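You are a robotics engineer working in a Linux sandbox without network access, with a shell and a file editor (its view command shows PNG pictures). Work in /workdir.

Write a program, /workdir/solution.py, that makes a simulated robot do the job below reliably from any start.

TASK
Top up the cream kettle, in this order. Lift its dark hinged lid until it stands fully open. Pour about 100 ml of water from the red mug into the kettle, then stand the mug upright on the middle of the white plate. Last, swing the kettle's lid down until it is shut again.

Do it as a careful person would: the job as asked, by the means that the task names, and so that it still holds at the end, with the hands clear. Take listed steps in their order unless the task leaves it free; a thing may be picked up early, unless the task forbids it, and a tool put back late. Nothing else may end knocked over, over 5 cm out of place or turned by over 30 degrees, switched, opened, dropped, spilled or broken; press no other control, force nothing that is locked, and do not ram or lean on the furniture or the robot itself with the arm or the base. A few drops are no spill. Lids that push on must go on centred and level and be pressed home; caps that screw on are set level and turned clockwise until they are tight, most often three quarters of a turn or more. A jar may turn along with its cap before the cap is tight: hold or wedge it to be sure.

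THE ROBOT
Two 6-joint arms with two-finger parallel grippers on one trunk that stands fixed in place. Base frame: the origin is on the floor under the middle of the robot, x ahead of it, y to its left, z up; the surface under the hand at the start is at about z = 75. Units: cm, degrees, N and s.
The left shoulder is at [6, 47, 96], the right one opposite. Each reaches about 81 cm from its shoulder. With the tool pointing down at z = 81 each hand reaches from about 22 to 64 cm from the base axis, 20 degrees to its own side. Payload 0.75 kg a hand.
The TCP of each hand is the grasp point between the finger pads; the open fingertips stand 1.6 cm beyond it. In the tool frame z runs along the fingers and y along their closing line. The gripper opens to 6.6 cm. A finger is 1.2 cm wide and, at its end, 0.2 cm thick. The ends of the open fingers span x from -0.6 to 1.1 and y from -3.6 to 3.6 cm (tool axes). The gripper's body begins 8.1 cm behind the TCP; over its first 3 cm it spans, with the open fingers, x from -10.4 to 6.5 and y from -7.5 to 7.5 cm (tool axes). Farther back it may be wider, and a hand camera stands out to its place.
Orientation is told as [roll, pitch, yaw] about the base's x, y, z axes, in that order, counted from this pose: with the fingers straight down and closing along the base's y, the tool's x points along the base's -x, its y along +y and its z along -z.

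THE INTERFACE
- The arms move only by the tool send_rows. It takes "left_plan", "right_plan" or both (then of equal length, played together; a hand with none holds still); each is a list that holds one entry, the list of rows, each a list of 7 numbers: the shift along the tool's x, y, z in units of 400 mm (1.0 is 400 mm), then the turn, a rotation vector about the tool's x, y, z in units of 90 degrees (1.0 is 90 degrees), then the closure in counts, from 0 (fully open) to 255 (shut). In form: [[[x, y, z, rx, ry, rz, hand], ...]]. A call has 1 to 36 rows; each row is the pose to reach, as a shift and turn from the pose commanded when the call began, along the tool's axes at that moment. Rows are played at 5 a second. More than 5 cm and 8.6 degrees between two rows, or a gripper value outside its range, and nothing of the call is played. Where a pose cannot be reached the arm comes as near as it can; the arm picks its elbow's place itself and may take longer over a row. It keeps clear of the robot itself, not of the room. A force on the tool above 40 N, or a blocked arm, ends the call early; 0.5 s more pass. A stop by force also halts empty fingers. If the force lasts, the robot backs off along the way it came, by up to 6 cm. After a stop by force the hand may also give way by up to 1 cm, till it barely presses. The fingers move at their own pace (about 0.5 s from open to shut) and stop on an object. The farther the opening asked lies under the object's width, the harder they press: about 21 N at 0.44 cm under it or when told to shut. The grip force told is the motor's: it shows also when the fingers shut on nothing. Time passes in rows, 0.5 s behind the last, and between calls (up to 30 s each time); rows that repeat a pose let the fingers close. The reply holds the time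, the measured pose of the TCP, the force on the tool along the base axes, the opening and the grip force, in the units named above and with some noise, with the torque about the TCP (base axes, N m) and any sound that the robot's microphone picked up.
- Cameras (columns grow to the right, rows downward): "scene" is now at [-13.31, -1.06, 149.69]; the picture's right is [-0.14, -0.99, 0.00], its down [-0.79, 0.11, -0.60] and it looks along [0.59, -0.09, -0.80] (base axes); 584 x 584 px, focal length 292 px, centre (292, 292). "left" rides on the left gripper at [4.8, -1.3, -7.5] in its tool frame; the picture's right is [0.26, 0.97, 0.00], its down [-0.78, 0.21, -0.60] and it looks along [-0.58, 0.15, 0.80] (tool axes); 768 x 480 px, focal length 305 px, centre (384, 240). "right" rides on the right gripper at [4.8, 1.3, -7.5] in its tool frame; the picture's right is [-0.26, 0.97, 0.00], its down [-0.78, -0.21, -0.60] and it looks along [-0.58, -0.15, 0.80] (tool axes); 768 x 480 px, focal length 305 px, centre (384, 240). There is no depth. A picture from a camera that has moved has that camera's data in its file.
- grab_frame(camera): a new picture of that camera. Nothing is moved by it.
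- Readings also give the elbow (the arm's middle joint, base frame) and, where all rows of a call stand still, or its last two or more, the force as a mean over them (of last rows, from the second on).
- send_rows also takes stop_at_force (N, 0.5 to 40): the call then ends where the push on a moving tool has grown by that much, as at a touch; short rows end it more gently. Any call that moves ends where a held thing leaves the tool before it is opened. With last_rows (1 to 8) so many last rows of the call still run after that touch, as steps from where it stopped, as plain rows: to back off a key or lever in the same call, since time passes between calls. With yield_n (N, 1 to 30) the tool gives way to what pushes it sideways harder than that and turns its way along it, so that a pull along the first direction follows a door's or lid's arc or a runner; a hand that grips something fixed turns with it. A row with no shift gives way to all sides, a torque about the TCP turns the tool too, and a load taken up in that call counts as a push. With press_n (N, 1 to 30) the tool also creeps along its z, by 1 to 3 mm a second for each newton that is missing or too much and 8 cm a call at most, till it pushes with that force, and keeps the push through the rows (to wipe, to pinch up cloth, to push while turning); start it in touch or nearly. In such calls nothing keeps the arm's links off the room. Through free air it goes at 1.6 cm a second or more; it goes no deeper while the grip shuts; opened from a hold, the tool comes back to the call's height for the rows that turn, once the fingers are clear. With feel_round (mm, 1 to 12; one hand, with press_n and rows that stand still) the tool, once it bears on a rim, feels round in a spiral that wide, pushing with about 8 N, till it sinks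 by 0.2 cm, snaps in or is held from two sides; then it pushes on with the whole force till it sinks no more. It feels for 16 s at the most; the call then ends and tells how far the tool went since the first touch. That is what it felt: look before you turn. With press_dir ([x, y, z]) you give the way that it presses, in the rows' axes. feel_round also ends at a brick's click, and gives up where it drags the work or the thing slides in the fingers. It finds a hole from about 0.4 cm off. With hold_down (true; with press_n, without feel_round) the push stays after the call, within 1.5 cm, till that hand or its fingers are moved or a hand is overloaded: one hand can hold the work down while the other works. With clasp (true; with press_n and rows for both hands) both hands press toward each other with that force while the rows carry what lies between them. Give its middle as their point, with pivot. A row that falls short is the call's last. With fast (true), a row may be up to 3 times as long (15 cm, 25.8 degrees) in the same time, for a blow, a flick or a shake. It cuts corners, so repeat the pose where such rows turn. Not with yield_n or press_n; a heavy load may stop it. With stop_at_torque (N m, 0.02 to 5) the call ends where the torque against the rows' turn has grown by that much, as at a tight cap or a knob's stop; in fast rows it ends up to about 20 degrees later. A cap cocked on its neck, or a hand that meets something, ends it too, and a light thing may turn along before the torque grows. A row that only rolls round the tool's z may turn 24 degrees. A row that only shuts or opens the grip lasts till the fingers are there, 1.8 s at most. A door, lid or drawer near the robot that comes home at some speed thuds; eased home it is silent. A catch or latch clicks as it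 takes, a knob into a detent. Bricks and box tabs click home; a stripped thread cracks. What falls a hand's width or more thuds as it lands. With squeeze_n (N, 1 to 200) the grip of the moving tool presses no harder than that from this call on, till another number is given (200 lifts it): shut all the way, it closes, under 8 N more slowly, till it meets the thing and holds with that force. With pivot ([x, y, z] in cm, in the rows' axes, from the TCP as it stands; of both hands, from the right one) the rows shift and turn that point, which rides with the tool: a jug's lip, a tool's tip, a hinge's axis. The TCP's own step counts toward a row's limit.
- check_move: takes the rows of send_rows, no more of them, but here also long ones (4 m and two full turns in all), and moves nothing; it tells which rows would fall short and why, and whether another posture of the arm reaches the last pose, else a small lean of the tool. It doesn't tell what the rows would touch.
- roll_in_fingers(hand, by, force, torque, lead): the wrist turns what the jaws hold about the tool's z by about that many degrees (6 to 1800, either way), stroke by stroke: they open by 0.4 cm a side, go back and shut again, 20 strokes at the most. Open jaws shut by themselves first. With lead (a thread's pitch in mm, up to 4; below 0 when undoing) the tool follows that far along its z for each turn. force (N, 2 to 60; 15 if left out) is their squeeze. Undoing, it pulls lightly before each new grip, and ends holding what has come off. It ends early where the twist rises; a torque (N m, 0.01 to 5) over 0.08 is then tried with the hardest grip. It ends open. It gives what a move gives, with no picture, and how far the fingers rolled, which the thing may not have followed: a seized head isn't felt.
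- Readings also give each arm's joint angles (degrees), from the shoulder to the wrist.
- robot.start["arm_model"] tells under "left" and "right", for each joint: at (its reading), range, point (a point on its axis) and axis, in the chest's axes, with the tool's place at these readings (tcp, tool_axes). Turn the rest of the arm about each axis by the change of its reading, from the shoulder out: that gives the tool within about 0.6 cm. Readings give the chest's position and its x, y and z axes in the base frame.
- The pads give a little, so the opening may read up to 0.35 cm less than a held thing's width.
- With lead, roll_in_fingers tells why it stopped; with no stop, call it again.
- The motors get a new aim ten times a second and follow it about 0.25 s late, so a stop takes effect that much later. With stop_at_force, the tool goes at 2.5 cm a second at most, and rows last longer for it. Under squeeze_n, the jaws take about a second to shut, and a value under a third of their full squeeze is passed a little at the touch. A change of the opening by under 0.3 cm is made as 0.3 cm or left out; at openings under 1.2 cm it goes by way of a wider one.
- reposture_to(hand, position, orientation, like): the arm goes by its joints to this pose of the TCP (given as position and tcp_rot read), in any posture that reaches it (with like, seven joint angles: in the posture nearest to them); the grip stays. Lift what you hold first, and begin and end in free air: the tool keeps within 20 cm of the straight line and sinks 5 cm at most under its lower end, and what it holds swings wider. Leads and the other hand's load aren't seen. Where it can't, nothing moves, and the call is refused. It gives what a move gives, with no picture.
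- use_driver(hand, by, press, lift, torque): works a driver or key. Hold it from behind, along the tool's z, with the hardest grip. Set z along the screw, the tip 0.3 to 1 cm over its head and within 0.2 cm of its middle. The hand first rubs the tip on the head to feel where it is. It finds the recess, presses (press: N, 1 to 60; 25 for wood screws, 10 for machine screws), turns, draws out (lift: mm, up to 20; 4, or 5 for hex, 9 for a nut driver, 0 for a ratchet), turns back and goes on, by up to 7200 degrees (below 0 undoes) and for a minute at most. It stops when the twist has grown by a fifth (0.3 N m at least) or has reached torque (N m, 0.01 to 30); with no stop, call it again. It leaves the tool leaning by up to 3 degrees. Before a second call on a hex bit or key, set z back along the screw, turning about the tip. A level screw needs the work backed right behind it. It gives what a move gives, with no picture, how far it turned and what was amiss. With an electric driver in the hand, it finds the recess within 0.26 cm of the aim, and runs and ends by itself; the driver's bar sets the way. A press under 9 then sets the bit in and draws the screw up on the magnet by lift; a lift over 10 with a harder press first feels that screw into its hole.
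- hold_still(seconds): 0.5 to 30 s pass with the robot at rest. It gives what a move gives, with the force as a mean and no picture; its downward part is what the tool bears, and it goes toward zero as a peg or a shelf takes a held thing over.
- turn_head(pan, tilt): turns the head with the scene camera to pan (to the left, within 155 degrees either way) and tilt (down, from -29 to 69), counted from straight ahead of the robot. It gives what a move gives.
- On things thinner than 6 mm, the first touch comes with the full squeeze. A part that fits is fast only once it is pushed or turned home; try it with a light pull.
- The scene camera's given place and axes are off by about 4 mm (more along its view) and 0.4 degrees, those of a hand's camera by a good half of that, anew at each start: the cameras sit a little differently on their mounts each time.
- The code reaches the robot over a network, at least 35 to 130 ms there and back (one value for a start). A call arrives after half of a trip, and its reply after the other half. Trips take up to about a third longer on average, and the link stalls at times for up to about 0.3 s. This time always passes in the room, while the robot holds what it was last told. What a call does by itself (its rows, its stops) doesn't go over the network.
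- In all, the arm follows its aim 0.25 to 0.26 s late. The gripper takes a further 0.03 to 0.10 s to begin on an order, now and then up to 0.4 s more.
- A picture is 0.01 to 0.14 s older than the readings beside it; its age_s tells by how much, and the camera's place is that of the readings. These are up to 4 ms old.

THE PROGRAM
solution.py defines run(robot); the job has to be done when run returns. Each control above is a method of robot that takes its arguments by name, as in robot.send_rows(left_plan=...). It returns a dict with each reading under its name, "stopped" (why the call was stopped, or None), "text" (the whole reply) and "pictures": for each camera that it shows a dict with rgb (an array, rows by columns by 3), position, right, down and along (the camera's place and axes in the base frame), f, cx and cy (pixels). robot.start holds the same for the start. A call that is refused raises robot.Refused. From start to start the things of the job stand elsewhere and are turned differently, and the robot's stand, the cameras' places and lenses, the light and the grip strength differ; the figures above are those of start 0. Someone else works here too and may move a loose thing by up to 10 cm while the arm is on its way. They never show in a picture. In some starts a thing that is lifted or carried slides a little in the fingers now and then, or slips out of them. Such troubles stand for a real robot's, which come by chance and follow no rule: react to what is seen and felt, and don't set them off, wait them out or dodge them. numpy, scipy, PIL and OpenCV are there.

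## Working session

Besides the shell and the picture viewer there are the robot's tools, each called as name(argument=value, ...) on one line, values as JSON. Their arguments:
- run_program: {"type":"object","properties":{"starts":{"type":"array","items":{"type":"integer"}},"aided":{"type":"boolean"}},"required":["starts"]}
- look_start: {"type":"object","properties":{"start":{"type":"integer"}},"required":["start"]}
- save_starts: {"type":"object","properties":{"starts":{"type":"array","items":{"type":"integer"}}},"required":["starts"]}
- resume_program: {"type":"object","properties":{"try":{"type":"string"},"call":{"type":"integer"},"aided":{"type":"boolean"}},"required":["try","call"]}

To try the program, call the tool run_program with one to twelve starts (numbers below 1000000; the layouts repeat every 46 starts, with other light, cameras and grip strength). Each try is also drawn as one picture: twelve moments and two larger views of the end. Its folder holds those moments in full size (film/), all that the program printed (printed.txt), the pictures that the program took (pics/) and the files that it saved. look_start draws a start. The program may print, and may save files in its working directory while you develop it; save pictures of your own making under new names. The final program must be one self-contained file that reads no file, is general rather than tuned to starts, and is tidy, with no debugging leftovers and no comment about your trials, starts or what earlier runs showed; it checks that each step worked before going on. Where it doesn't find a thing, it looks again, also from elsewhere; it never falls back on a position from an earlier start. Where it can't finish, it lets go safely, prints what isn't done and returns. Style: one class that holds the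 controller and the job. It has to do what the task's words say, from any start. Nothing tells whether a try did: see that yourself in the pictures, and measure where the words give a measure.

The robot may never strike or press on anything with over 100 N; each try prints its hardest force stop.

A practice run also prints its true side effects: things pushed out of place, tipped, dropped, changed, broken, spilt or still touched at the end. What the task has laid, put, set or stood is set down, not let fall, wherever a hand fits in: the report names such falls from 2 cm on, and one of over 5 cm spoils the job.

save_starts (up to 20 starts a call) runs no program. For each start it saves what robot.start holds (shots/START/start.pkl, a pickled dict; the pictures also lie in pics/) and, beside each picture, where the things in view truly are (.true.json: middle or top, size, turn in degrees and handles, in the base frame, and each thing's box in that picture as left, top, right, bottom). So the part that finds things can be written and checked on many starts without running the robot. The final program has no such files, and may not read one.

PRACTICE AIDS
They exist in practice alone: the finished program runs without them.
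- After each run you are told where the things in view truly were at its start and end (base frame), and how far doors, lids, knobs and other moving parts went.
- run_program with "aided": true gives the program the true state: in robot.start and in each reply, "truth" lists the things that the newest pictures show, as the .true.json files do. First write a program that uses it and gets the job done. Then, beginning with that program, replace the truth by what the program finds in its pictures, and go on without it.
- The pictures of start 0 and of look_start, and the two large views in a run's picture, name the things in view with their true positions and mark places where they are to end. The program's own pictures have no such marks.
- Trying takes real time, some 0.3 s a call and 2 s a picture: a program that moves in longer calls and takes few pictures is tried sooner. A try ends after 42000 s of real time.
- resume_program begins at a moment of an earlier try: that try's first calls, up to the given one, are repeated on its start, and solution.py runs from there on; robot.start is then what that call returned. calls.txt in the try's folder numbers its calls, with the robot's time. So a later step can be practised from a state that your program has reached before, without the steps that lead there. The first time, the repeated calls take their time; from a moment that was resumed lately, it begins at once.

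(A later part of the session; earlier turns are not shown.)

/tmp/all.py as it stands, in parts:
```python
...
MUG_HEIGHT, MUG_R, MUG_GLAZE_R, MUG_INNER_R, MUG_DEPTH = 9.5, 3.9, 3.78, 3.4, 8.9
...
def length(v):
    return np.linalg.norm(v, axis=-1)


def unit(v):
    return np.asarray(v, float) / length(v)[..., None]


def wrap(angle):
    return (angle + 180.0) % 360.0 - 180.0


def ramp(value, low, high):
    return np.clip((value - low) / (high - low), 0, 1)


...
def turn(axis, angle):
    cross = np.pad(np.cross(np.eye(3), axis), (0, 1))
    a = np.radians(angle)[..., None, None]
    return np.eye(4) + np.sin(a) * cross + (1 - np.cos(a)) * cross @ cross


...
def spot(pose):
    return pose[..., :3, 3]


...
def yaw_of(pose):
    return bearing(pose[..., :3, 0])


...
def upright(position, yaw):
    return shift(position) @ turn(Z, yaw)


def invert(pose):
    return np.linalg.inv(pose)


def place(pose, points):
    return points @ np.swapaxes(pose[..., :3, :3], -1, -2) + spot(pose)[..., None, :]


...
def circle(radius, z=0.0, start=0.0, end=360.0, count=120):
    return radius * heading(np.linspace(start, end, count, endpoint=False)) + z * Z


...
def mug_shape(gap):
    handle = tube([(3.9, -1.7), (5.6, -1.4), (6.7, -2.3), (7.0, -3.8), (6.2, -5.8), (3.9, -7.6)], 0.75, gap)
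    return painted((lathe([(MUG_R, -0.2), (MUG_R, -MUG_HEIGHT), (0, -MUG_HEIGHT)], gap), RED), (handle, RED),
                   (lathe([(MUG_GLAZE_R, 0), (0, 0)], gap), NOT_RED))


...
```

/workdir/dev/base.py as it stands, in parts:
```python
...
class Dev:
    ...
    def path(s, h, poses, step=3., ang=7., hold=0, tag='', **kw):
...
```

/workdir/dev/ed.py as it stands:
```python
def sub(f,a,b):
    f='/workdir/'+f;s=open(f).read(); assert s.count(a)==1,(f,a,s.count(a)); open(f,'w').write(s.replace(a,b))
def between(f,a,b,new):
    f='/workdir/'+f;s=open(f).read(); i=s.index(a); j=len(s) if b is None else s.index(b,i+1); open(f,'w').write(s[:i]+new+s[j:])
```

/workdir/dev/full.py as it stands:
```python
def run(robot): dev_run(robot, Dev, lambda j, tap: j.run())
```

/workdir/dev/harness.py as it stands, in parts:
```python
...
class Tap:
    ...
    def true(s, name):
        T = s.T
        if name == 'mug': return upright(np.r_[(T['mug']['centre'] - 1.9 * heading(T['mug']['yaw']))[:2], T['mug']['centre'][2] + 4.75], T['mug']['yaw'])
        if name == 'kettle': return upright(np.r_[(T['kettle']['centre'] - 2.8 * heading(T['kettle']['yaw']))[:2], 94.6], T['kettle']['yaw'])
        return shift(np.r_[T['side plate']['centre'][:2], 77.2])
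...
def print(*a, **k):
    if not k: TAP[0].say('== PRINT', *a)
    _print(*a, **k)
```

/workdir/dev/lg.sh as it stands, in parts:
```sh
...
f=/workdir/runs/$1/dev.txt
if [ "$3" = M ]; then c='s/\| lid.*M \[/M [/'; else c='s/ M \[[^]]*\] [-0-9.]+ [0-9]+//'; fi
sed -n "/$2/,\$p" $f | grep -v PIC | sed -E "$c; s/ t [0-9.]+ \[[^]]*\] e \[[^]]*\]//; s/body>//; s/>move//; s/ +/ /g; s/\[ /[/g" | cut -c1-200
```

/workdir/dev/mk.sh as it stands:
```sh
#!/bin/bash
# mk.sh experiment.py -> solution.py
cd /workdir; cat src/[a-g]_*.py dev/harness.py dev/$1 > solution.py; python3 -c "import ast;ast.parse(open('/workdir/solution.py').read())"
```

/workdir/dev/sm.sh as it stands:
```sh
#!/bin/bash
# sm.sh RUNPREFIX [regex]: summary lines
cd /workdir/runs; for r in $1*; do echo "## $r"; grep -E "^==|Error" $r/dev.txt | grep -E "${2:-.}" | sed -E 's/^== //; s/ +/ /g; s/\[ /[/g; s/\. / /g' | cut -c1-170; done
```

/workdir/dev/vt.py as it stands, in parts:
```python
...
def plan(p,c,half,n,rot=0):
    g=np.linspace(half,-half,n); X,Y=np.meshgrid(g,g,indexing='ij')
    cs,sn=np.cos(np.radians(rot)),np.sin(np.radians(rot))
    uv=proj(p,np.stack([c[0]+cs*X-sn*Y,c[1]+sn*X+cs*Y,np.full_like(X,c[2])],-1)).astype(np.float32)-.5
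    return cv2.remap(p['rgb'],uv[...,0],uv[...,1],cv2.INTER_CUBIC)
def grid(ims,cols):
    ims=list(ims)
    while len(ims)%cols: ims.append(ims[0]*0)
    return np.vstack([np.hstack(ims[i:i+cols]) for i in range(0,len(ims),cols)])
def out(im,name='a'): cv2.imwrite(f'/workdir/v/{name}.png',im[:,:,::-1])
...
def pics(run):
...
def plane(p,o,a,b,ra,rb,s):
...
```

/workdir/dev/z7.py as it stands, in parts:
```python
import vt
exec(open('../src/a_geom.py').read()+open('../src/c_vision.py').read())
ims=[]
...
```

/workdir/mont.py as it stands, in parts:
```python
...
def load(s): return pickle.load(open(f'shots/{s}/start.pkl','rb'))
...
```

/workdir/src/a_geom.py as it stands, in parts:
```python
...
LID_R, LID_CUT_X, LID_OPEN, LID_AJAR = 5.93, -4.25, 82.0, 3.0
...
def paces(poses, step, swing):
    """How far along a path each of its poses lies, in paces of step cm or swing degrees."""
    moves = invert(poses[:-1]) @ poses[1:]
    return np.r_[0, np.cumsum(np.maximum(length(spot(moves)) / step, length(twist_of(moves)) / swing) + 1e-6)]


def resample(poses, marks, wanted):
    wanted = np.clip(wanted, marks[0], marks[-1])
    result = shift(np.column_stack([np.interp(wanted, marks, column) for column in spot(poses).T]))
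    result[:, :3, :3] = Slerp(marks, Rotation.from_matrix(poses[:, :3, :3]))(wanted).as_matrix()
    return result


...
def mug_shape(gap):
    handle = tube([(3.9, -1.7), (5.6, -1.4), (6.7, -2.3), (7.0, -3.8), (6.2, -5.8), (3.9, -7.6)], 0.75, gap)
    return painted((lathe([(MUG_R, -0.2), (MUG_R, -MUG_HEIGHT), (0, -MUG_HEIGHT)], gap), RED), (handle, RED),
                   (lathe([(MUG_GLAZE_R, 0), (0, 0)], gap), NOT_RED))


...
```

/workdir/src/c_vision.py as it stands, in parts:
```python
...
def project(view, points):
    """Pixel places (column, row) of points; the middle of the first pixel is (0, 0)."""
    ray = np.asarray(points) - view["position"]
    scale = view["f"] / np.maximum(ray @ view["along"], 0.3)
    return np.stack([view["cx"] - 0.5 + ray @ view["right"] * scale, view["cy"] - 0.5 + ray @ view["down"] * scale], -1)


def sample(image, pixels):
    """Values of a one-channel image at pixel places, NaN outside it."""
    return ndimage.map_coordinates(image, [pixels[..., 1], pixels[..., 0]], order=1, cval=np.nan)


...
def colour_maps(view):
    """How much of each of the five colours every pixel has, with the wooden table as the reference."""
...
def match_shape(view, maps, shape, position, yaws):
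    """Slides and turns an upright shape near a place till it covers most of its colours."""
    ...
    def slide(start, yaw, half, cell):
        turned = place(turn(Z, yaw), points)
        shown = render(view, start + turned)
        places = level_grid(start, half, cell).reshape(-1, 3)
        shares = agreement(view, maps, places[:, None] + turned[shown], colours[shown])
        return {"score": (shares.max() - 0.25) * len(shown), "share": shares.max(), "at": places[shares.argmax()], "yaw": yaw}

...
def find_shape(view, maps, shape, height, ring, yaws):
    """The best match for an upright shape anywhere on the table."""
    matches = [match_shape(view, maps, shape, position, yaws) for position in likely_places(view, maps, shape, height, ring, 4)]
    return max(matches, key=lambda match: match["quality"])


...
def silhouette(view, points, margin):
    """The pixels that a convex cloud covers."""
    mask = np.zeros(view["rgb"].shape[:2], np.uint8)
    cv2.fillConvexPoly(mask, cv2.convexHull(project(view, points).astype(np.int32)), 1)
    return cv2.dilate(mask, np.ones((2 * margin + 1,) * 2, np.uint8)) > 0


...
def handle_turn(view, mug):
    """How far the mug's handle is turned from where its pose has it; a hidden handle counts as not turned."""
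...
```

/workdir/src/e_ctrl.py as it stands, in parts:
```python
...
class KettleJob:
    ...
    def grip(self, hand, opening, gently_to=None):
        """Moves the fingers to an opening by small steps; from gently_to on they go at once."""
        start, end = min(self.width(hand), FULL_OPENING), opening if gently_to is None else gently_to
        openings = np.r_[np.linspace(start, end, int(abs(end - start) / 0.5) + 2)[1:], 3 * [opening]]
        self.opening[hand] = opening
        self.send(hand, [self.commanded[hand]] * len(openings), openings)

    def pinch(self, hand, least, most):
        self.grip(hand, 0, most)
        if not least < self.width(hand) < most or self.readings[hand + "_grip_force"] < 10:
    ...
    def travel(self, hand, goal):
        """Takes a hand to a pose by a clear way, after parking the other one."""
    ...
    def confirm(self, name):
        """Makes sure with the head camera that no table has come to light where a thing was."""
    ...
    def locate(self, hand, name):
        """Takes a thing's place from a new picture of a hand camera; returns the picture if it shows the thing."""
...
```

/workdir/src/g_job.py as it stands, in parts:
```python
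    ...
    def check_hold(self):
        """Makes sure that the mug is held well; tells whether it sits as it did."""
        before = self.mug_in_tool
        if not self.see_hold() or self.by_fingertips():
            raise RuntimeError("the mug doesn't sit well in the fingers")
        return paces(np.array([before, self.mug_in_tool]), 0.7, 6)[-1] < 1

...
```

```bash
cd /workdir/dev; ./sm.sh 049; grep -nE "^[0-9]+ " ../runs/049_start74/dev.txt | grep -v PIC | awk '{print}' | sed -E 's/\| lid.*M /M /' | awk 'NR>0' | cut -c1-170 | tail -48
```

```text
## 049_start74
survey lid 82.0 kettle [54.2 35.5 94.6] -12 q0.73 mug [41.3 5.5 84.5] -172 q0.86 plate [37.2 -13.8 77.2] 0 q1.00
CAL right [1.33 0.05 0.1 -2.92 -1.88 -0.56] [0.1 -0 0.07]
plan carry the mug 2.5
hold -2.3 [-25.2 0.1] w 0.75 tilt 1.4 sh 0.94 1 err [0.3 0.2 0.1]
confirm plate [0 0.]
hold -2.2 [-25.9 -1.4] w 0.75 tilt 2.1 sh 0.92 2 err [0 -0.2 -0.1]
MOVED (-7, -5, 0) reach | lid 81.9 K [57.3,34.2,84.8] -13.0 0 M [32.6,0.5,79.7] -176.0 0
confirm mug [0.13 0.71]
PRINT the mug isn't where it was
survey lid 82.0 kettle [54.2 35.5 94.6] -12 q0.72 mug [34 0.7 84.5] -174 q0.78 plate [37.3 -13.8 77.2] 0 q0.99
AFTER | lid 81.9 K [57.3,34.2,84.8] -13.0 0 M [32.6,0.5,79.7] -176.0 0
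plan carry the mug 0.4
hold -2.0 [7.7 1.3] w 0.44 tilt 3.9 sh 0.91 4 err [0.1 -0 -0.1]
confirm plate [0 0.]
hold -1.9 [8 1.4] w 0.44 tilt 0.4 sh 0.96 1 err [0.1 -0.1 -0.1]
MOVED (1, 4, 0) reach | lid 81.9 K [57.3,34.2,84.8] -13.0 0 M [33.3,4.7,79.7] -173.0 0
hold -2.2 [1 1.5] w 0.37 tilt 1.0 sh 0.91 1 err [0.5 0 -0.1]
hold -2.2 [1.2 1.3] w 0.37 tilt 0.8 sh 0.91 1 err [0.5 0.2 -0.1]
survey lid 82.0 kettle [54.2 35.5 94.6] -12 q0.73 mug [34.9 5 84.5] -172 q0.81 plate [37.2 -13.8 77.2] 0 q1.00
AFTER | lid 81.9 K [57.3,34.2,84.8] -13.0 0 M [33.3,4.6,79.7] -172.0 0
plan carry the mug 0.4
hold -2.1 [11.1 -0 ] w 0.51 tilt 1.3 sh 0.93 2 err [0.1 -0.1 -0.1]
confirm plate [0 0.]
hold -2.1 [11.2 -0.1] w 0.51 tilt 0.5 sh 0.95 1 err [0.1 -0.1 -0.1]
MOVED (4, -6, 0) gauge | lid 81.9 K [57.3,34.2,84.8] -13.0 0 M [33.2,2.5,78.1] -148.0 89
PRINT can't see into the mug
 raise RuntimeError("can't see the " + " or the ".join(sorted({"kettle", "mug", "plate"} - set(found))))
RuntimeError: can't see the mug
PRINT ~~~~~~~~~~~~~~^^
 raise RuntimeError("can't see the " + " or the ".join(sorted({"kettle", "mug", "plate"} - set(found))))
RuntimeError: can't see the mug
100:73 reach>travel>move l t 366.1 [35.4  4.  90.1] e [-0.3  0.1  0.2] F [-12  20  -2] w 3.16 M [33.3,4.7,79.7] -173.0 0 
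103:75 reach>settle>move l t 369.0 [37.   8.2 86.9] e [-0.3 -0.1 -0. ] F [ 14 -17  -2] w 3.16 M [33.3,4.7,79.7] -173.0 0 
104:76 reach>settle>move l t 371.0 [36.8  8.1 82.4] e [-0.4 -0.1  0. ] F [0 0 4] w 3.16 M [33.3,4.7,79.7] -173.0 0 
105:77 pick_up>pinch>grip l t 373.3 [36.8  8.2 82.2] e [-0.4 -0.1 -0.2] F [1 0 4] w 0.37 M [33.0,4.8,79.8] -177.0 1 
106:78 body>pick_up>move l t 375.3 [36.7  8.4 84. ] e [-0.6  0.2 -0.7] F [ -1   1 -15] w 0.37 M [32.8,5.2,81.6] -178.0 1 
111:81 set_down>settle>move l t 380.1 [37.   8.  84.2] e [-0.1 -0.4  0.8] F [-8 10 -3] w 0.37 M [33.6,4.3,81.9] -171.0 1 
112:82 set_down>settle>move l t 381.3 [36.6  8.5 83.3] e [-0.5  0.1 -0.2] F [-5  6 -1] w 0.37 M [33.1,4.8,80.9] -171.0 2 
113:83 put_back>set_down>move l t 383.7 [36.8  8.2 82.2] e [-0.3 -0.1  0.7] F [-9 12 15] w 0.37 M [33.3,4.6,79.8] -172.0 1 
114:84 set_down>let_go>grip l t 386.4 [37.   8.1 81.9] e [-0.1 -0.3  0.4] F [ 2 -2  4] w 3.16 M [33.3,4.6,79.7] -172.0 0 
115:85 set_down>let_go>move l t 388.8 [36.7  7.9 89.4] e [-0.6 -0.2  0.1] F [ 1 -2 -7] w 3.16 M [33.3,4.6,79.7] -172.0 0 
116:86 park>travel>move l t 395.5 [ 34.5  56.3 114.5] e [-0.1  0.  -0.5] F [-12  -4 -12] w 3.16 M [33.3,4.6,79.7] -172.0 0 
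121:89 visit>travel>move r t 405.5 [31.7  0.2 93.2] e [ 0.1 -0.5  0.1] F [-12 -17  -3] w 6.56 M [33.3,4.6,79.7] -172.0 0 
125:91 reach>travel>move r t 410.9 [31.3 -1.3 90.7] e [-4.3 -2.4  0.9] F [-11 -18  -3] w 3.16 M [33.3,4.6,79.7] -172.0 0 
126:92 reach>travel>move r t 415.8 [35.7  0.4 89.7] e [ 0.1 -0.7 -0.1] F [-13 -24  -3] w 3.16 M [33.3,4.6,79.7] -172.0 0 
129:94 reach>settle>move r t 417.9 [35.8  0.2 87. ] e [ 0.2 -0.8  0.1] F [3 6 7] w 3.16 M [33.3,4.6,79.7] -172.0 0 
130:95 reach>settle>move r t 420.1 [35.8 -0.1 81.9] e [ 0.1 -1.1 -0.4] F [4 6 6] w 3.16 M [33.3,4.6,79.7] -172.0 0 
131:96 reach>settle>move r t 421.1 [35.7  0.  82.1] e [ 0.1 -0.9 -0.3] F [ -9 -18  -2] w 3.16 M [33.3,4.6,79.7] -172.0 0 
132:97 pick_up>pinch>grip r t 423.2 [35.7  0.2 82.1] e [ 0.1 -0.8 -0.3] F [ 0 -1  0] w 0.54 M [33.2,4.4,79.8] -172.0 2 
133:98 carry>pick_up>move r t 425.2 [35.5 -0.  83.7] e [-0.1 -1.1 -1. ] F [ -2  -3 -14] w 0.51 M [33.0,4.0,81.2] -170.0 2 
136:100 bring_over>travel>move r t 429.9 [38.4 -3.6 94.4] e [-0.2 -0.8 -0. ] F [ -1  -1 -15] w 0.51 M [36.1,0.3,91.8] -172.0 1 
137:101 bring_over>travel>move r t 432.3 [39.4 -5.4 87.1] e [ 0.1 -0.9  0.7] F [3 5 3] w 0.51 M [37.1,-1.3,84.6] -172.0 1 
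142:104 set_down>settle>move r t 434.9 [39.4 -5.4 83.8] e [ 0.2 -0.9  0.1] F [-3 -4  3] w 0.51 M [37.2,-1.3,81.3] -173.0 2 
143:105 set_down>settle>move r t 436.0 [39.3 -5.4 83.6] e [ 0.  -0.9 -0. ] F [-12 -18   0] w 0.51 M [37.0,-1.3,81.1] -172.0 2 
144:106 carry>set_down>move r t 438.4 [39.3 -5.  82.6] e [ 0.  -0.5  1. ] F [-13 -16   9] w 0.51 M [37.0,-0.8,80.1] -173.0 1 
145:107 set_down>let_go>grip r t 441.0 [39.4 -5.  82. ] e [ 0.1 -0.5  0.4] F [-2 -2  5] w 3.2 M [36.8,-0.6,80.1] -169.0 6 
146:108 set_down>let_go>move r t 443.5 [39.3 -5.1 89.1] e [-0.1 -0.8 -0.5] F [-2 -4 -9] w 3.2 M [34.3,0.1,79.6] 178.0 42 
147:109 park>travel>move r t 448.5 [ 40.8 -17.3  98.3] e [-2.1  9.3 -8.7] F [11 10 -1] w 3.2 M [33.2,2.5,78.1] -148.0 89 
148:110 park>travel>move r t 453.3 [ 42.2 -26.8 107.5] e [-0.8 -0.2  0.5] F [ -2   0 -10] w 3.2 M [33.2,2.5,78.1] -148.0 89 
149:111 park>travel>move r t 457.6 [ 34.  -56.  114.9] e [-0.6  0.2 -0.1] F [-10   5 -12] w 3.2 M [33.2,2.5,78.1] -148.0 89 
152:113 visit>travel>move l t 462.3 [ 30.2  32.  102. ] e [-5.9 21.   9.8] F [3 1 7] w 6.56 M [33.2,2.5,78.1] -148.0 89 
153:114 visit>travel>move l t 466.9 [35.1 10.5 91.7] e [-0.9 -0.4 -0.5] F [-6  8  3] w 6.56 M [33.2,2.5,78.1] -148.0 89 
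156:116 visit>travel>move l t 472.3 [27.1 10.7 90.4] e [-4.2 -3.7 -0.6] F [-10  10  -1] w 6.56 M [33.2,2.5,78.1] -148.0 89 
157:117 visit>travel>move l t 477.1 [30.8 14.4 90.7] e [-0.5 -0.1 -0.3] F [-9 13 -2] w 6.56 M [33.2,2.5,78.1] -148.0 89 
158:118 visit>travel>move l t 481.4 [31.4  8.9 92.9] e [-0.4 -0.   0. ] F [-9 12 -1] w 6.56 M [33.2,2.5,78.1] -148.0 89 
161:120 visit>travel>move l t 486.6 [24.7  7.  90.9] e [-6.5 -3.7 -0.6] F [  8 -12  -2] w 6.56 M [33.2,2.5,78.1] -148.0 89 
162:121 visit>travel>move l t 491.2 [30.  10.2 91.6] e [-1.2 -0.5  0.1] F [ 5 -8 -1] w 6.56 M [33.2,2.5,78.1] -148.0 89 
165:123 visit>travel>move l t 495.2 [20.2  9.2 99.4] e [-1.3 -0.1 -0.7] F [ 1 -1 -8] w 6.56 M [33.2,2.5,78.1] -148.0 89 
166:124 visit>travel>move l t 502.3 [21.7 27.5 90.9] e [-0.1  0.4  0.2] F [ 5 -7 -1] w 6.56 M [33.2,2.5,78.1] -148.0 89 
167:125 visit>travel>move l t 507.7 [34.6 26.8 93.2] e [-4.  17.3 -2.5] F [-6 10  1] w 6.56 M [33.2,2.5,78.1] -148.0 89 
168:126 visit>travel>move l t 513.2 [37.6  8.6 95.8] e [-0.9 -0.9  0. ] F [-7 11  2] w 6.56 M [33.2,2.5,78.1] -148.0 89 
169:127 visit>travel>move l t 515.2 [28.3  8.2 91.7] e [-1.2 -0.8  0.2] F [  4 -11  -8] w 6.56 M [33.2,2.5,78.1] -148.0 89 
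173:129 park>travel>move l t 520.5 [37.9 33.4 99.5] e [  2.9 -15.6 -10.2] F [  0  -1 -10] w 6.56 M [33.2,2.5,78.1] -148.0 89 
174:130 park>travel>move l t 525.2 [ 35.   49.2 109.4] e [-0.   0.2 -0.3] F [-10  -2 -10] w 6.56 M [33.2,2.5,78.1] -148.0 89 
175:131 park>travel>move l t 529.6 [ 34.8  52.9 111.8] e [ 0.3 -3.4 -3.2] F [-9 -2 -8] w 6.56 M [33.2,2.5,78.1] -148.0 89 
176:132 park>travel>move l t 534.1 [ 34.5  56.6 114.5] e [ 0.   0.3 -0.5] F [-11  -4 -12] w 6.56 M [33.2,2.5,78.1] -148.0 89 
178:134 body>survey>survey l t 537.8 [ 34.5  56.6 114.5] e [ 0.   0.3 -0.5] F [-10  -4 -10] w 6.56 M [33.2,2.5,78.1] -148.0 89 
180:136 body>survey>survey l t 541.8 [ 34.5  56.6 114.5] e [ 0.   0.3 -0.5] F [-10  -4 -10] w 6.56 M [33.2,2.5,78.1] -148.0 89 
182:138 body>survey>survey l t 545.6 [ 34.5  56.6 114.5] e [ 0.   0.3 -0.5] F [-10  -4 -10] w 6.56 M [33.2,2.5,78.1] -148.0 89 
```

```bash
cd /workdir/dev; sed -E 's/\| lid.*M /M /' ../runs/049_start74/dev.txt | cut -c1-150 | sed -n '1,8p;38,62p'; python3 -c "
import vt,cv2,numpy as np
a=vt.pics('048_start74')[0];b=vt.pics('049_start74')[0]
vt.out(vt.grid([vt.plan(p,(41,5,84),16,400) for p in (a,b)],2))"
```

```text
1 park>travel>move l t 161.0 [ 34.4  56.3 114.6] e [-0.1  0.1 -0.4] F [-11  -4 -11] w 6.56 M [41.8,7.1,79.7] 80.0 0 
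2 body>survey>survey PIC 0 scene
== survey lid 82.0 kettle [54.2 35.5 94.6] -12 q0.73 mug [41.3  5.5 84.5] -172 q0.86 plate [ 37.2 -13.8  77.2] 0 q1.00
3 calibrate>calibrate>visit PIC 1 right
4 visit>travel>move r t 169.2 [ 35.8 -45.5 111.4] e [ -1.  -11.3   3.5] F [ 5 -1  9] w 6.6 M [41.8,7.1,79.7] 80.0 0 
5 visit>travel>move r t 173.8 [ 36.9 -34.1 107.5] e [ 0.1  0.1 -0.4] F [-13  -6  -8] w 6.6 M [41.8,7.1,79.7] 80.0 0 
6 visit>travel>move r t 180.7 [38.2  1.9 93.2] e [ 0.  -0.1 -0.3] F [ -7 -15   2] w 6.6 M [41.8,7.1,79.7] 80.0 0 
7 inspect>calibrate>calibrate PIC 2 right
28 reach>travel>move r t 244.4 [39.7  6.8 89.6] e [ 0.5 -1.1 -0.4] F [-12 -23  -2] w 3.2 M [41.8,7.1,79.7] 80.0 0 
29 pick_up>reach>locate PIC 10 right
     sight mug [0.15 0.2  0.03] [-0.   0.1 -3. ] share 1.00
30 reach>settle>move r t 246.5 [39.6  7.2 87. ] e [ 0.5 -0.9 -0. ] F [4 6 6] w 3.2 M [41.8,7.1,79.7] 80.0 0 
31 reach>settle>move r t 248.8 [39.6  7.  82.1] e [ 0.6 -1.1 -0.3] F [-1  0  4] w 3.2 M [41.8,7.1,79.7] 80.0 0 
32 pick_up>pinch>grip r t 250.9 [39.8  6.9 82. ] e [ 0.7 -1.1 -0.4] F [-1 -2  6] w 0.75 M [41.8,6.8,79.8] 76.0 1 
33 carry>pick_up>move r t 252.9 [39.5  6.6 82.8] e [ 0.2 -1.3 -2. ] F [  0   1 -14] w 0.75 M [41.5,6.5,80.6] 77.0 1 
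34 check_hold>see_hold>see_hold PIC 11 right
== hold -2.3 [-25.2   0.1] w 0.75 tilt 1.4 sh 0.94 1 err [0.3 0.2 0.1]
35 bring_over>travel>move r t 259.8 [35.4  1.6 91.4] e [ 0.1 -0.9  0.1] F [12 19 -8] w 0.75 M [37.5,1.5,89.0] 80.0 1 
36 bring_over>travel>move r t 267.0 [34.6 -0.3 95.1] e [ 0.  -0.6  0.8] F [-18 -20  -8] w 0.75 M [36.2,2.3,92.1] 149.0 2 
37 bring_over>travel>move r t 271.4 [32.7 -2.9 86.6] e [ 0.2 -0.4  0.4] F [-18 -20  -5] w 0.75 M [32.5,0.3,83.4] -172.0 2 
38 carry>confirm>confirm PIC 12 scene
== confirm plate [0. 0.]
39 set_down>see_hold>see_hold PIC 13 right
== hold -2.2 [-25.9  -1.4] w 0.75 tilt 2.1 sh 0.92 2 err [ 0.  -0.2 -0.1]
40 set_down>settle>move r t 273.5 [32.6 -2.6 84.2] e [ 0.1 -0.3  0.4] F [2 0 1] w 0.75 M [32.6,0.6,80.9] -174.0 2 
41 carry>set_down>move r t 276.1 [32.6 -2.8 82.9] e [ 0.2 -0.3  1.4] F [14 15  2] w 0.75 M [32.6,0.4,79.8] -175.0 1 
42 set_down>let_go>grip r t 278.8 [32.8 -2.6 82.9] e [ 0.3 -0.1  1.4] F [ 7  9 -2] w 3.23 M [32.6,0.5,79.7] -176.0 0 
43 set_down>let_go>move r t 281.2 [32.7 -3.  89.9] e [ 0.1 -0.6  0.1] F [-4 -2 -9] w 3.23 M [32.6,0.5,79.7] -176.0 0 
44 park>travel>move r t 286.5 [ 35.2 -26.  102.7] e [  0.6  30.3 -12.3] F [12  7  2] w 3.23 M [32.6,0.5,79.7] -176.0 0 
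45 park>travel>move r t 291.7 [ 34.  -55.9 115. ] e [-0.5  0.4 -0. ] F [-11   6 -13] w 3.23 M [32.6,0.5,79.7] -176.0 0 
== MOVED (-7, -5, 0) reach M [32.6,0.5,79.7] -176.0 0
46 reach>travel>move l t 298.4 [42.6  8.6 90.3] e [-0.2 -0.2  0.4] F [-17  18  -4] w 3.16 M [32.6,0.5,79.7] -176.0 0 
47 pick_up>reach>locate PIC 14 left
```

View /workdir/v/a.png

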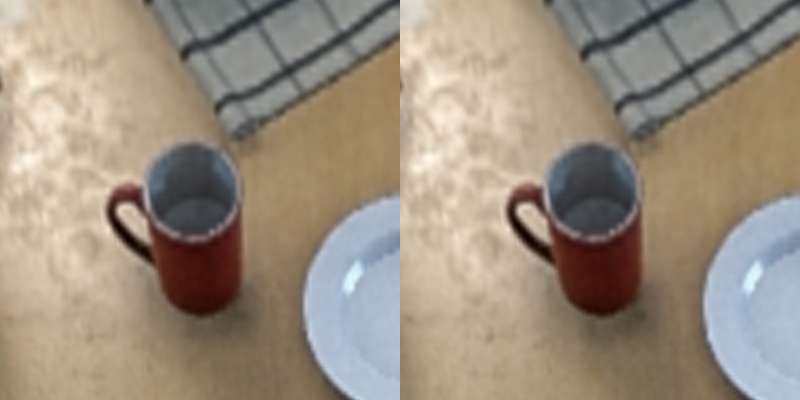

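```bash
cd /workdir/dev; cat > q54.py <<'E'
import pickle,sys,glob,os,numpy as np,vt
exec(''.join(open(f).read() for f in sorted(glob.glob('/workdir/src/[a-g]_*.py'))))
out=[]
for run in sorted(os.listdir('/workdir/runs')):
    if run[:3] not in ('031','037','041','043','048','049'): continue
    try: L=vt.log(run)
    except Exception: continue
    for p in vt.pics(run):
        if not p['tag'].endswith('survey') or p['call']+1>=len(L) or 'rgb' not in p: continue
        b=L[p['call']+1][1]['job']['things'].get('mug')
        if b is None or 'mug' not in p['T'] or p['T']['mug']['tilt']>5: continue
        v={k:np.asarray(p[k]) for k in ('rgb','position','right','down','along','f','cx','cy')}
        out.append(dict(run=run,call=p['call'],view=v,after=b,true=p['T']['mug']['yaw'],c=p['T']['mug']['centre']))
pickle.dump(out,open('/tmp/surveys.pkl','wb'))
print(len(out))
e=np.array([wrap(yaw_of(o['after'])-o['true']) for o in out]);print(np.percentile(np.abs(e),[50,90,95,99]))
for o,x in zip(out,e):
    if abs(x)>15: print(o['run'],o['call'],o['true'],'err %.0f'%x)
E
python3 q54.py
```

```text
88
[  4.    85.6  120.95 165.91]
031_start25 5 -165.0 err -17
031_start25 325 127.0 err 31
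031_start56 99 -166.0 err -20
031_start56 338 -157.0 err -59
031_start67 205 -104.0 err -122
037_start47 157 -24.0 err 172
037_start54 189 -114.0 err -104
037_start62 213 -172.0 err -58
037_start68 176 -148.0 err -74
041_start51 175 -51.0 err -165
041_start58 204 -135.0 err -71
041_start64 5 -54.0 err -142
041_start64 192 -107.0 err -101
043_start107 159 159.0 err -31
043_start74 162 49.0 err 119
043_start76 180 -82.0 err -124
043_start78 181 83.0 err 79
043_start79 191 104.0 err 54
049_start74 2 80.0 err 108
```

```bash
cd /workdir/dev; cat > q55.py <<'E'
import pickle,sys,glob,os,numpy as np,vt
np.set_printoptions(precision=1,suppress=True,linewidth=200)
exec(''.join(open(f).read() for f in sorted(glob.glob('/workdir/src/[a-g]_*.py'))))
O=pickle.load(open('/tmp/surveys.pkl','rb'))
if not os.path.exists('/tmp/surveys2.pkl'):
    S=[]
    for s in range(36):
        v=vt.load(s)['pictures']['scene'];T=[t for t in __import__('json').load(open(f'/workdir/shots/{s}/pics/000_scene.true.json'))['things'] if t['name']=='mug' and t['size'][1]==7.8]
        m=find_shape(v,colour_maps(v),mug_shape(.18),MUG_HEIGHT,6.5,range(0,360,10))
        if T and m['quality']>.7: S.append(dict(run=f's{s}',call=0,view=v,after=m['pose'],true=T[0]['yaw']))
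    pickle.dump(S,open('/tmp/surveys2.pkl','wb'))
O+=pickle.load(open('/tmp/surveys2.pkl','rb'));print(len(O))
def ht(view,mug,margin,base,trust,lo=.13,hi=.26):
    points = mug_shape(0.5)[0]
    body = silhouette(view, place(mug, points[points[:, 0] <= MUG_R]), margin)
    red, green = view["rgb"].astype(np.float32).transpose(2, 0, 1)[:2]
    evidence = np.where(body, 0, ramp((red - green) / (red + green + 20), lo, hi) - base)
    turns = np.arange(-180, 180, 3.0)
    scores = np.nan_to_num(sample(evidence, project(view, place(mug @ turn(Z, turns), points[points[:, 0] > 5])))).mean(1)
    return turns[np.argmax(ndimage.gaussian_filter1d(scores, 1, mode="wrap") - trust*np.sqrt(np.abs(turns)) / 80)]
e=np.abs([wrap(yaw_of(o['after'])-o['true']) for o in O]);print('now',(e>25).sum(),np.percentile(e,[50,90,95]))
for margin in (0,1,2):
  for base in (.4,.3,.2):
    for trust in (0,1):
        e=np.abs([wrap(yaw_of(o['after'])+ht(o['view'],o['after'],margin,base,trust)-o['true']) for o in O]);print(margin,base,trust,(e>25).sum(),np.percentile(e,[50,90,95]),[(o['run'][-7:],int(x)) for o,x in zip(O,e) if x>25 and o['call']<50])
E
python3 q55.py
```

```text
123
now 17 [  3.   58.8 107.6]
0 0.4 0 24 [  2.   99.8 108. ] [('start74', 104), ('start74', 104), ('start74', 108), ('s14', 108), ('s28', 102)]
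0 0.4 1 20 [  3.   68.6 107.6] [('start64', 142), ('start74', 101), ('start74', 108)]
0 0.3 0 16 [  2.   53.8 103.7] [('start74', 104), ('start74', 104), ('start74', 108)]
0 0.3 1 17 [  3.   58.8 107.6] [('start64', 142), ('start74', 108)]
0 0.2 0 6 [ 2.   5.  23.6] []
0 0.2 1 15 [  3.   49.4 103.7] [('start64', 142), ('start74', 108)]
1 0.4 0 31 [  4.  106.4 118.8] [('start64', 142), ('tart102', 29), ('start74', 104), ('start74', 104), ('start74', 114), ('s10', 31), ('s14', 117), ('s28', 96)]
1 0.4 1 22 [  3.   78.  107.6] [('start64', 142), ('start74', 101), ('start74', 101), ('start74', 108)]
1 0.3 0 20 [  3.   62.2 106.7] [('start64', 142), ('tart102', 29), ('start74', 104), ('start74', 104), ('start74', 114), ('s10', 31)]
1 0.3 1 18 [  3.   58.8 107.6] [('start64', 142), ('start74', 108)]
1 0.2 0 9 [ 2.  10.8 31. ] [('s10', 31)]
1 0.2 1 17 [  3.   58.8 107.6] [('start64', 142), ('start74', 108)]
2 0.4 0 48 [  7.  126.8 155.5] [('start25', 35), ('start29', 158), ('start47', 162), ('start61', 28), ('start64', 145), ('start65', 134), ('tart102', 29), ('tart107', 30), ('start74', 104), ('start74', 104), ('start74', 117), ('s1', 163), ('s10', 34), ('s14', 120), ('s15', 28), ('s18', 156), ('s24', 64), ('s25', 35), ('s28', 93), ('s29', 158), ('s35', 156)]
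2 0.4 1 24 [  3.   64.2 107.6] [('start64', 142), ('start74', 61), ('start74', 61), ('start74', 108), ('s14', 39), ('s28', 51)]
2 0.3 0 34 [  5.  111.8 143.6] [('start25', 35), ('start29', 158), ('start47', 162), ('start61', 28), ('start64', 145), ('tart102', 29), ('tart107', 30), ('start74', 104), ('start74', 104), ('start74', 117), ('s1', 163), ('s10', 34), ('s14', 120), ('s15', 28), ('s25', 35), ('s29', 158)]
2 0.3 1 18 [  3.   58.8 107.6] [('start64', 142), ('start74', 108)]
2 0.2 0 25 [  4.   55.  143.6] [('start25', 35), ('start29', 158), ('start47', 162), ('start61', 28), ('start64', 145), ('tart102', 29), ('tart107', 30), ('s1', 163), ('s10', 34), ('s15', 28), ('s25', 35), ('s29', 158)]
2 0.2 1 16 [  3.   57.2 103.7] [('start64', 142), ('start74', 108)]
```

```bash
cd /workdir/dev; cat > q56.py <<'E'
import pickle,sys,glob,os,numpy as np,vt
exec(''.join(open(f).read() for f in sorted(glob.glob('/workdir/src/[a-g]_*.py'))))
O=pickle.load(open('/tmp/handles.pkl','rb'))
C=[]
for o in O:
    m=upright(spot(o['after']),o['true']);e=unit(spot(invert(m)@o['view']['pose']));C.append((abs(e[1]),o,m))
C.sort(key=lambda c:-c[0]);ims=[]
for _,o,m in C[:60:15]:
    im=vt.plane(o['view'],spot(m),m[:3,0],-Z,(2,9),(0,10),40)
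    for x,z in [(3.9, -1.7), (5.6, -1.4), (6.7, -2.3), (7.0, -3.8), (6.2, -5.8), (3.9, -7.6)]: cv2.circle(im,(int((x-2)*40),int(-z*40)),4,(0,255,0),-1)
    ims.append(im)
vt.out(vt.grid(ims,4))
E
python3 q56.py
```

```text
(no output)
```

View /workdir/v/a.png

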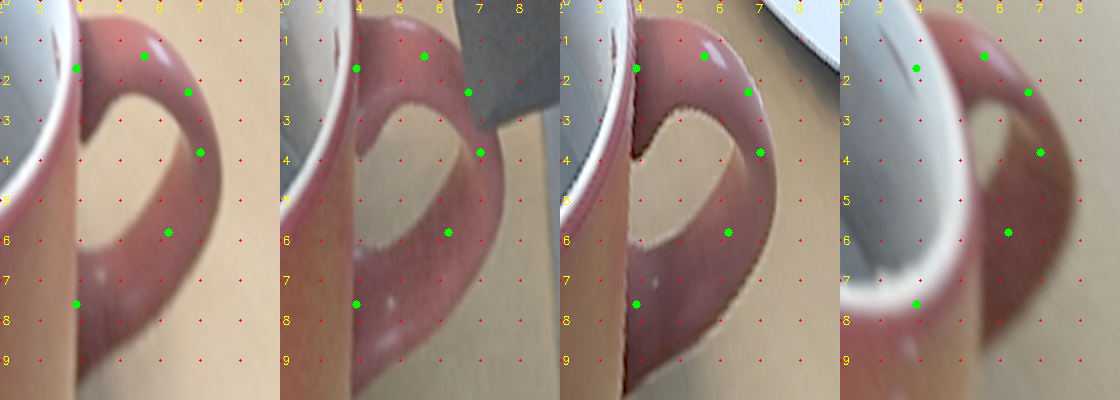

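```bash
cd /workdir/dev; cat > q57.py <<'E'
import pickle,sys,glob,os,numpy as np,vt
np.set_printoptions(precision=2,suppress=True,linewidth=200)
src=''.join(open(f).read() for f in sorted(glob.glob('/workdir/src/[a-g]_*.py')))
r,base=sys.argv[1:3]
src=src.replace('[(3.9, -1.7), (5.6, -1.4), (6.7, -2.3), (7.0, -3.8), (6.2, -5.8), (3.9, -7.6)], 0.75','[(3.9, -1.9), (5.5, -1.4), (6.7, -2.3), (7.1, -4.0), (6.4, -5.9), (3.9, -7.8)], '+r).replace('shares.max() - 0.25','shares.max() - '+base)
exec(src)
O=pickle.load(open('/tmp/surveys.pkl','rb'))+pickle.load(open('/tmp/surveys2.pkl','rb'))
M=[match_shape(o['view'],colour_maps(o['view']),mug_shape(.18),spot(o['after']),range(0,360,10)) for o in O]
e=np.abs([wrap(yaw_of(m['pose'])-o['true']) for o,m in zip(O,M)])
print(r,base,(e>25).sum(),np.percentile(e,[50,90,95]),[(o['run'][-7:],int(x)) for o,x in zip(O,e) if x>25 and o['call']<50],np.percentile([m['quality'] for m in M],[0,10,50]),np.percentile([length(spot(m['pose'])-spot(o['after'])) for o,m in zip(O,M)],[50,100]))
O=pickle.load(open('/tmp/handles.pkl','rb'))
for d in (0,20,-45,120):
    e=[wrap(yaw_of(o['before'])+d+handle_turn(o['view'],upright(spot(o['after']),yaw_of(o['before'])+d))-o['true']) for o in O]
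    print(r,d,np.percentile(np.abs(e),[50,80,90,95,99,100]).round(1))
E
export OMP_NUM_THREADS=1; (python3 q57.py 0.5 0.25 > /tmp/a.txt & python3 q57.py 0.4 0.25 > /tmp/b.txt; wait); cat /tmp/a.txt /tmp/b.txt
```

```text
0.5 0.25 11 [ 2.  21.  94.9] [] [0.47 0.66 0.82] [0.14 1.82]
0.5 0 [1.5 2.9 3.2 4.5 5.7 9.9]
0.5 20 [ 1.7  4.1 20.8 22.1 25.7 29.9]
0.5 -45 [ 1.2  3.  11.9 43.  48.1 62.9]
0.5 120 [  2.  119.6 141.  159.1 173.7 178.1]
0.4 0.25 10 [  2.   20.8 154.7] [('start52', 175)] [0.47 0.69 0.83] [0.14 1.1 ]
0.4 0 [1.2 2.7 3.  3.8 5.6 9.9]
0.4 20 [ 1.4  4.  20.  22.  25.5 29.9]
0.4 -45 [ 1.2  3.  11.7 42.8 48.1 62.9]
0.4 120 [  1.5  42.8 133.  155.5 170.  178. ]
```

```bash
cd /workdir/dev; cat > q58.py <<'E'
import pickle,glob,numpy as np
exec(''.join(open(f).read() for f in sorted(glob.glob('/workdir/src/[a-g]_*.py'))))
M=[]
for f in sorted(glob.glob('/workdir/runs/04[13]*/log.pkl')+glob.glob('/workdir/runs/037*/log.pkl')):
    L=pickle.load(open(f,'rb'))
    for i,((t,r),(t2,r2)) in enumerate(zip(L,L[1:])):
        if 'reach>locate' not in t: continue
        for n in ('mug','kettle'):
            a,b=r['job']['things'][n],r2['job']['things'][n]
            if not np.allclose(a,b): M.append((round(float(length(spot(a)-spot(b))),2),round(abs(float(wrap(yaw_of(a)-yaw_of(b)))),1),n,f[14:26],i,t))
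print(len(M));M.sort();[print(m) for m in M[-4:]];M.sort(key=lambda m:m[1]);[print(m) for m in M[-4:]]
E
python3 q58.py
```

```text
144
(0.52, 0.5, 'kettle', '037_start46/', 190, 'shut_lid>reach>locate')
(0.53, 0.5, 'kettle', '037_start46/', 40, 'swing_by_knob>reach>locate')
(0.53, 2.9, 'mug', '041_start65/', 117, 'pick_up>reach>locate')
(0.54, 0.4, 'kettle', '041_start51/', 29, 'unlatch>reach>locate')
(0.24, 6.1, 'mug', '037_start46/', 150, 'pick_up>reach>locate')
(0.27, 6.2, 'mug', '043_start79/', 176, 'pick_up>reach>locate')
(0.22, 12.1, 'mug', '043_start74/', 147, 'pick_up>reach>locate')
(0.12, 15.0, 'mug', '041_start64/', 85, 'pick_up>reach>locate')
```

```bash
cd /workdir/dev; cat > _e.py <<'E'
from ed import *
sub('src/a_geom.py','[(3.9, -1.7), (5.6, -1.4), (6.7, -2.3), (7.0, -3.8), (6.2, -5.8), (3.9, -7.6)], 0.75','[(3.9, -1.9), (5.5, -1.4), (6.7, -2.3), (7.1, -4.0), (6.4, -5.9), (3.9, -7.8)], 0.5')
sub('src/a_geom.py','''def resample(poses''','''def alike(pose, other, step, swing):
    return paces(np.array([pose, other]), step, swing)[-1] < 1


def resample(poses''')
sub('src/g_job.py','paces(np.array([before, self.mug_in_tool]), 0.7, 6)[-1] < 1','alike(before, self.mug_in_tool, 0.7, 6)')
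sub('src/e_ctrl.py','''        self.opening[hand] = opening
        self.travel(hand, self.things[name] @ above)
        if (name == "kettle" and self.lid_angle == LID_OPEN) or not self.locate(hand, name):
            self.confirm(name)
''','''        self.opening[hand], planned = opening, self.things[name]
        self.travel(hand, planned @ above)
        if (name == "kettle" and self.lid_angle == LID_OPEN) or not self.locate(hand, name):
            self.confirm(name)
        if not alike(planned, self.things[name], 2.5, 25):
            raise RuntimeError(f"the {name} has been moved")
''')
E
python3 _e.py; ./mk.sh full.py
```

```text
(no output)
```

run_program(starts=[92,95,99,103,120,125], aided=true)

```text
start 92: the program ran to its end; ended at 586 s after 192 calls; force stops 0; side effects: none; picture: runs/050_start92/film.png
truly, at the start (base frame, cm): kettle lid middle [41.9, 14.1, 94.9], turned to -0.0 degrees (shut 0.0, open 82.0); mug middle [26.6, -8.6, 79.7], turned -177.0 degrees; kettle middle [43.5, 16.4, 84.8], turned 57.0 degrees; side plate middle [30.5, -35.9, 76.1], turned 103.0 degrees; lid middle [52.0, 37.0, 85.3], turned -80.0 degrees
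truly, at the end (base frame, cm): kettle lid middle [42.3, 14.7, 94.9], turned to -0.0 degrees (shut 0.0, open 82.0); mug middle [28.5, -36.4, 80.2], turned -161.0 degrees; kettle middle [43.7, 17.1, 84.8], turned 61.0 degrees; side plate middle [30.5, -35.9, 76.1], turned 103.0 degrees; lid middle [52.0, 37.0, 85.3], turned -80.0 degrees; teaspoon middle [30.0, 65.0, 75.7], turned -90.0 degrees; dial middle [50.0, 74.5, 79.8], turned to 0.0 degrees (shut 0.0, open 355.0); choc spread jar middle [52.0, 37.0, 80.5], turned -80.0 degrees
truly, parts that move: kettle lid turns from 0 (shut) to 82 (open) degrees: -0 at the start, -0 to 82 on the way, -0 at the end; dial turns from 0 (shut) to 355 (open) degrees: 0 at the start, 0 to 0 on the way, 0 at the end; kettle switch turns from 0 (shut) to 14 (open) degrees: -0 at the start, -0 to -0 on the way, 0 at the end
poured about 98 ml
done

start 95: the program ran to its end; ended at 927 s after 277 calls; force stops 0; side effects: none; picture: runs/050_start95/film.png
truly, at the start (base frame, cm): kettle lid middle [52.4, 11.2, 94.9], turned to -0.0 degrees (shut 0.0, open 82.0); mug middle [32.0, -16.0, 79.7], turned 93.0 degrees; kettle middle [50.1, 12.8, 84.8], turned 146.0 degrees; side plate middle [30.0, -34.0, 76.1], turned 94.0 degrees; teaspoon middle [35.0, 60.0, 75.7], turned -90.0 degrees
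truly, at the end (base frame, cm): kettle lid middle [52.2, 11.3, 94.9], turned to -0.0 degrees (shut 0.0, open 82.0); mug middle [28.1, -33.3, 80.2], turned 154.0 degrees; kettle middle [50.0, 13.0, 84.8], turned 142.0 degrees; side plate middle [30.0, -34.0, 76.1], turned 94.0 degrees; teaspoon middle [35.0, 60.0, 75.7], turned -90.0 degrees; dial middle [55.0, 69.5, 79.8], turned to 0.0 degrees (shut 0.0, open 355.0); lid middle [57.0, 32.0, 85.3], turned -80.0 degrees
truly, parts that move: kettle lid turns from 0 (shut) to 82 (open) degrees: -0 at the start, -0 to 82 on the way, -0 at the end; dial turns from 0 (shut) to 355 (open) degrees: 0 at the start, 0 to 0 on the way, 0 at the end; kettle switch turns from 0 (shut) to 14 (open) degrees: 0 at the start, 0 to 0 on the way, 0 at the end
trouble: the left arm was stopped: stopped in row 9 (left hand): the held thing left the tool; the commanded pose is now the measured one
poured about 103 ml
done

start 99: the program ran to its end; ended at 618 s after 205 calls; force stops 0; side effects: none; picture: runs/050_start99/film.png
truly, at the start (base frame, cm): kettle lid middle [53.2, 18.7, 94.9], turned to -0.0 degrees (shut 0.0, open 82.0); mug middle [29.6, 3.1, 79.7], turned 143.0 degrees; kettle middle [52.4, 21.4, 84.8], turned 109.0 degrees; side plate middle [30.2, -28.1, 76.1], turned 83.0 degrees
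truly, at the end (base frame, cm): kettle lid middle [52.8, 17.8, 94.9], turned to -0.0 degrees (shut 0.0, open 82.0); mug middle [30.8, -26.6, 80.2], turned 68.0 degrees; kettle middle [51.5, 20.2, 84.8], turned 119.0 degrees; side plate middle [30.2, -28.1, 76.1], turned 83.0 degrees; lid middle [57.0, 42.0, 85.3], turned -80.0 degrees; teaspoon middle [35.0, 70.0, 75.7], turned -90.0 degrees; choc spread jar middle [57.0, 42.0, 80.5], turned -80.0 degrees
truly, parts that move: kettle lid turns from 0 (shut) to 82 (open) degrees: -0 at the start, -0 to 82 on the way, -0 at the end; kettle switch turns from 0 (shut) to 14 (open) degrees: -0 at the start, -0 to -0 on the way, 0 at the end; kitchen scale tare button slides from 0 (shut) to 2 (open) mm: -0 at the start, -0 to -0 on the way, -0 at the end
poured about 100 ml
done

start 103: the program ran to its end; ended at 607 s after 195 calls; force stops 0; side effects: none; picture: runs/050_start103/film.png
truly, at the start (base frame, cm): kettle lid middle [50.4, 23.8, 94.9], turned to -0.0 degrees (shut 0.0, open 82.0); mug middle [32.3, 9.6, 79.7], turned 9.0 degrees; kettle middle [53.2, 23.5, 84.8], turned -6.0 degrees; side plate middle [33.5, -13.8, 76.1], turned 24.0 degrees
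truly, at the end (base frame, cm): kettle lid middle [50.4, 23.8, 94.9], turned to -0.0 degrees (shut 0.0, open 82.0); mug middle [35.4, -13.7, 80.2], turned 17.0 degrees; kettle middle [53.2, 23.5, 84.8], turned -6.0 degrees; side plate middle [33.5, -13.8, 76.1], turned 24.0 degrees; lid middle [57.0, 52.0, 85.3], turned -80.0 degrees; choc spread jar middle [57.0, 52.0, 80.5], turned -80.0 degrees; teaspoon middle [35.0, 80.0, 75.7], turned -90.0 degrees
truly, parts that move: kettle lid turns from 0 (shut) to 82 (open) degrees: -0 at the start, -0 to 82 on the way, -0 at the end; kettle switch turns from 0 (shut) to 14 (open) degrees: -0 at the start, -0 to -0 on the way, 0 at the end
poured about 100 ml
done

start 120: the program ran to its end; ended at 550 s after 201 calls; force stops 0; side effects: none; picture: runs/050_start120/film.png
truly, at the start (base frame, cm): kettle lid middle [54.5, 34.9, 94.9], turned to -0.0 degrees (shut 0.0, open 82.0); mug middle [41.8, 7.1, 79.7], turned 80.0 degrees; kettle middle [57.3, 34.2, 84.8], turned -13.0 degrees; side plate middle [37.6, -13.9, 76.1], turned 159.0 degrees
truly, at the end (base frame, cm): kettle lid middle [54.5, 34.9, 94.9], turned to -0.0 degrees (shut 0.0, open 82.0); mug middle [37.8, -12.4, 80.2], turned 74.0 degrees; kettle middle [57.3, 34.2, 84.8], turned -13.0 degrees; side plate middle [37.6, -13.9, 76.1], turned 159.0 degrees; lid middle [62.0, 57.0, 85.3], turned -80.0 degrees; choc spread jar middle [62.0, 57.0, 80.5], turned -80.0 degrees
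truly, parts that move: kettle lid turns from 0 (shut) to 82 (open) degrees: -0 at the start, -0 to 82 on the way, -0 at the end; kettle switch turns from 0 (shut) to 14 (open) degrees: -0 at the start, -0 to -0 on the way, 0 at the end; kitchen scale tare button slides from 0 (shut) to 2 (open) mm: -0 at the start, -0 to -0 on the way, -0 at the end
poured about 100 ml
done

start 125: the program ran to its end; ended at 599 s after 211 calls; force stops 0; side effects: none; picture: runs/050_start125/film.png
truly, at the start (base frame, cm): kettle lid middle [47.9, 14.3, 94.9], turned to -0.0 degrees (shut 0.0, open 82.0); mug middle [29.4, -14.2, 79.7], turned 45.0 degrees; kettle middle [48.5, 11.5, 84.8], turned -77.0 degrees; side plate middle [28.8, -37.5, 76.1], turned 15.0 degrees; kettle switch middle [39.6, 7.0, 77.2], turned to -0.0 degrees (shut 0.0, open 14.0)
truly, at the end (base frame, cm): kettle lid middle [48.1, 14.4, 94.9], turned to -0.0 degrees (shut 0.0, open 82.0); mug middle [28.1, -35.7, 80.2], turned 108.0 degrees; kettle middle [48.6, 11.6, 84.8], turned -79.0 degrees; side plate middle [28.8, -37.5, 76.1], turned 15.0 degrees; lid middle [52.0, 37.0, 85.3], turned -80.0 degrees; teaspoon middle [30.0, 65.0, 75.7], turned -90.0 degrees; dial middle [50.0, 74.5, 79.8], turned to 0.0 degrees (shut 0.0, open 355.0); choc spread jar middle [52.0, 37.0, 80.5], turned -80.0 degrees; kitchen timer middle [50.0, 74.5, 76.7], turned -75.0 degrees
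truly, parts that move: kettle lid turns from 0 (shut) to 82 (open) degrees: -0 at the start, -0 to 82 on the way, -0 at the end; kettle switch turns from 0 (shut) to 14 (open) degrees: -0 at the start, -0 to -0 on the way, 0 at the end; dial turns from 0 (shut) to 355 (open) degrees: 0 at the start, 0 to 0 on the way, 0 at the end; kitchen scale tare button slides from 0 (shut) to 2 (open) mm: -0 at the start, -0 to -0 on the way, -0 at the end
poured about 98 ml
done
```

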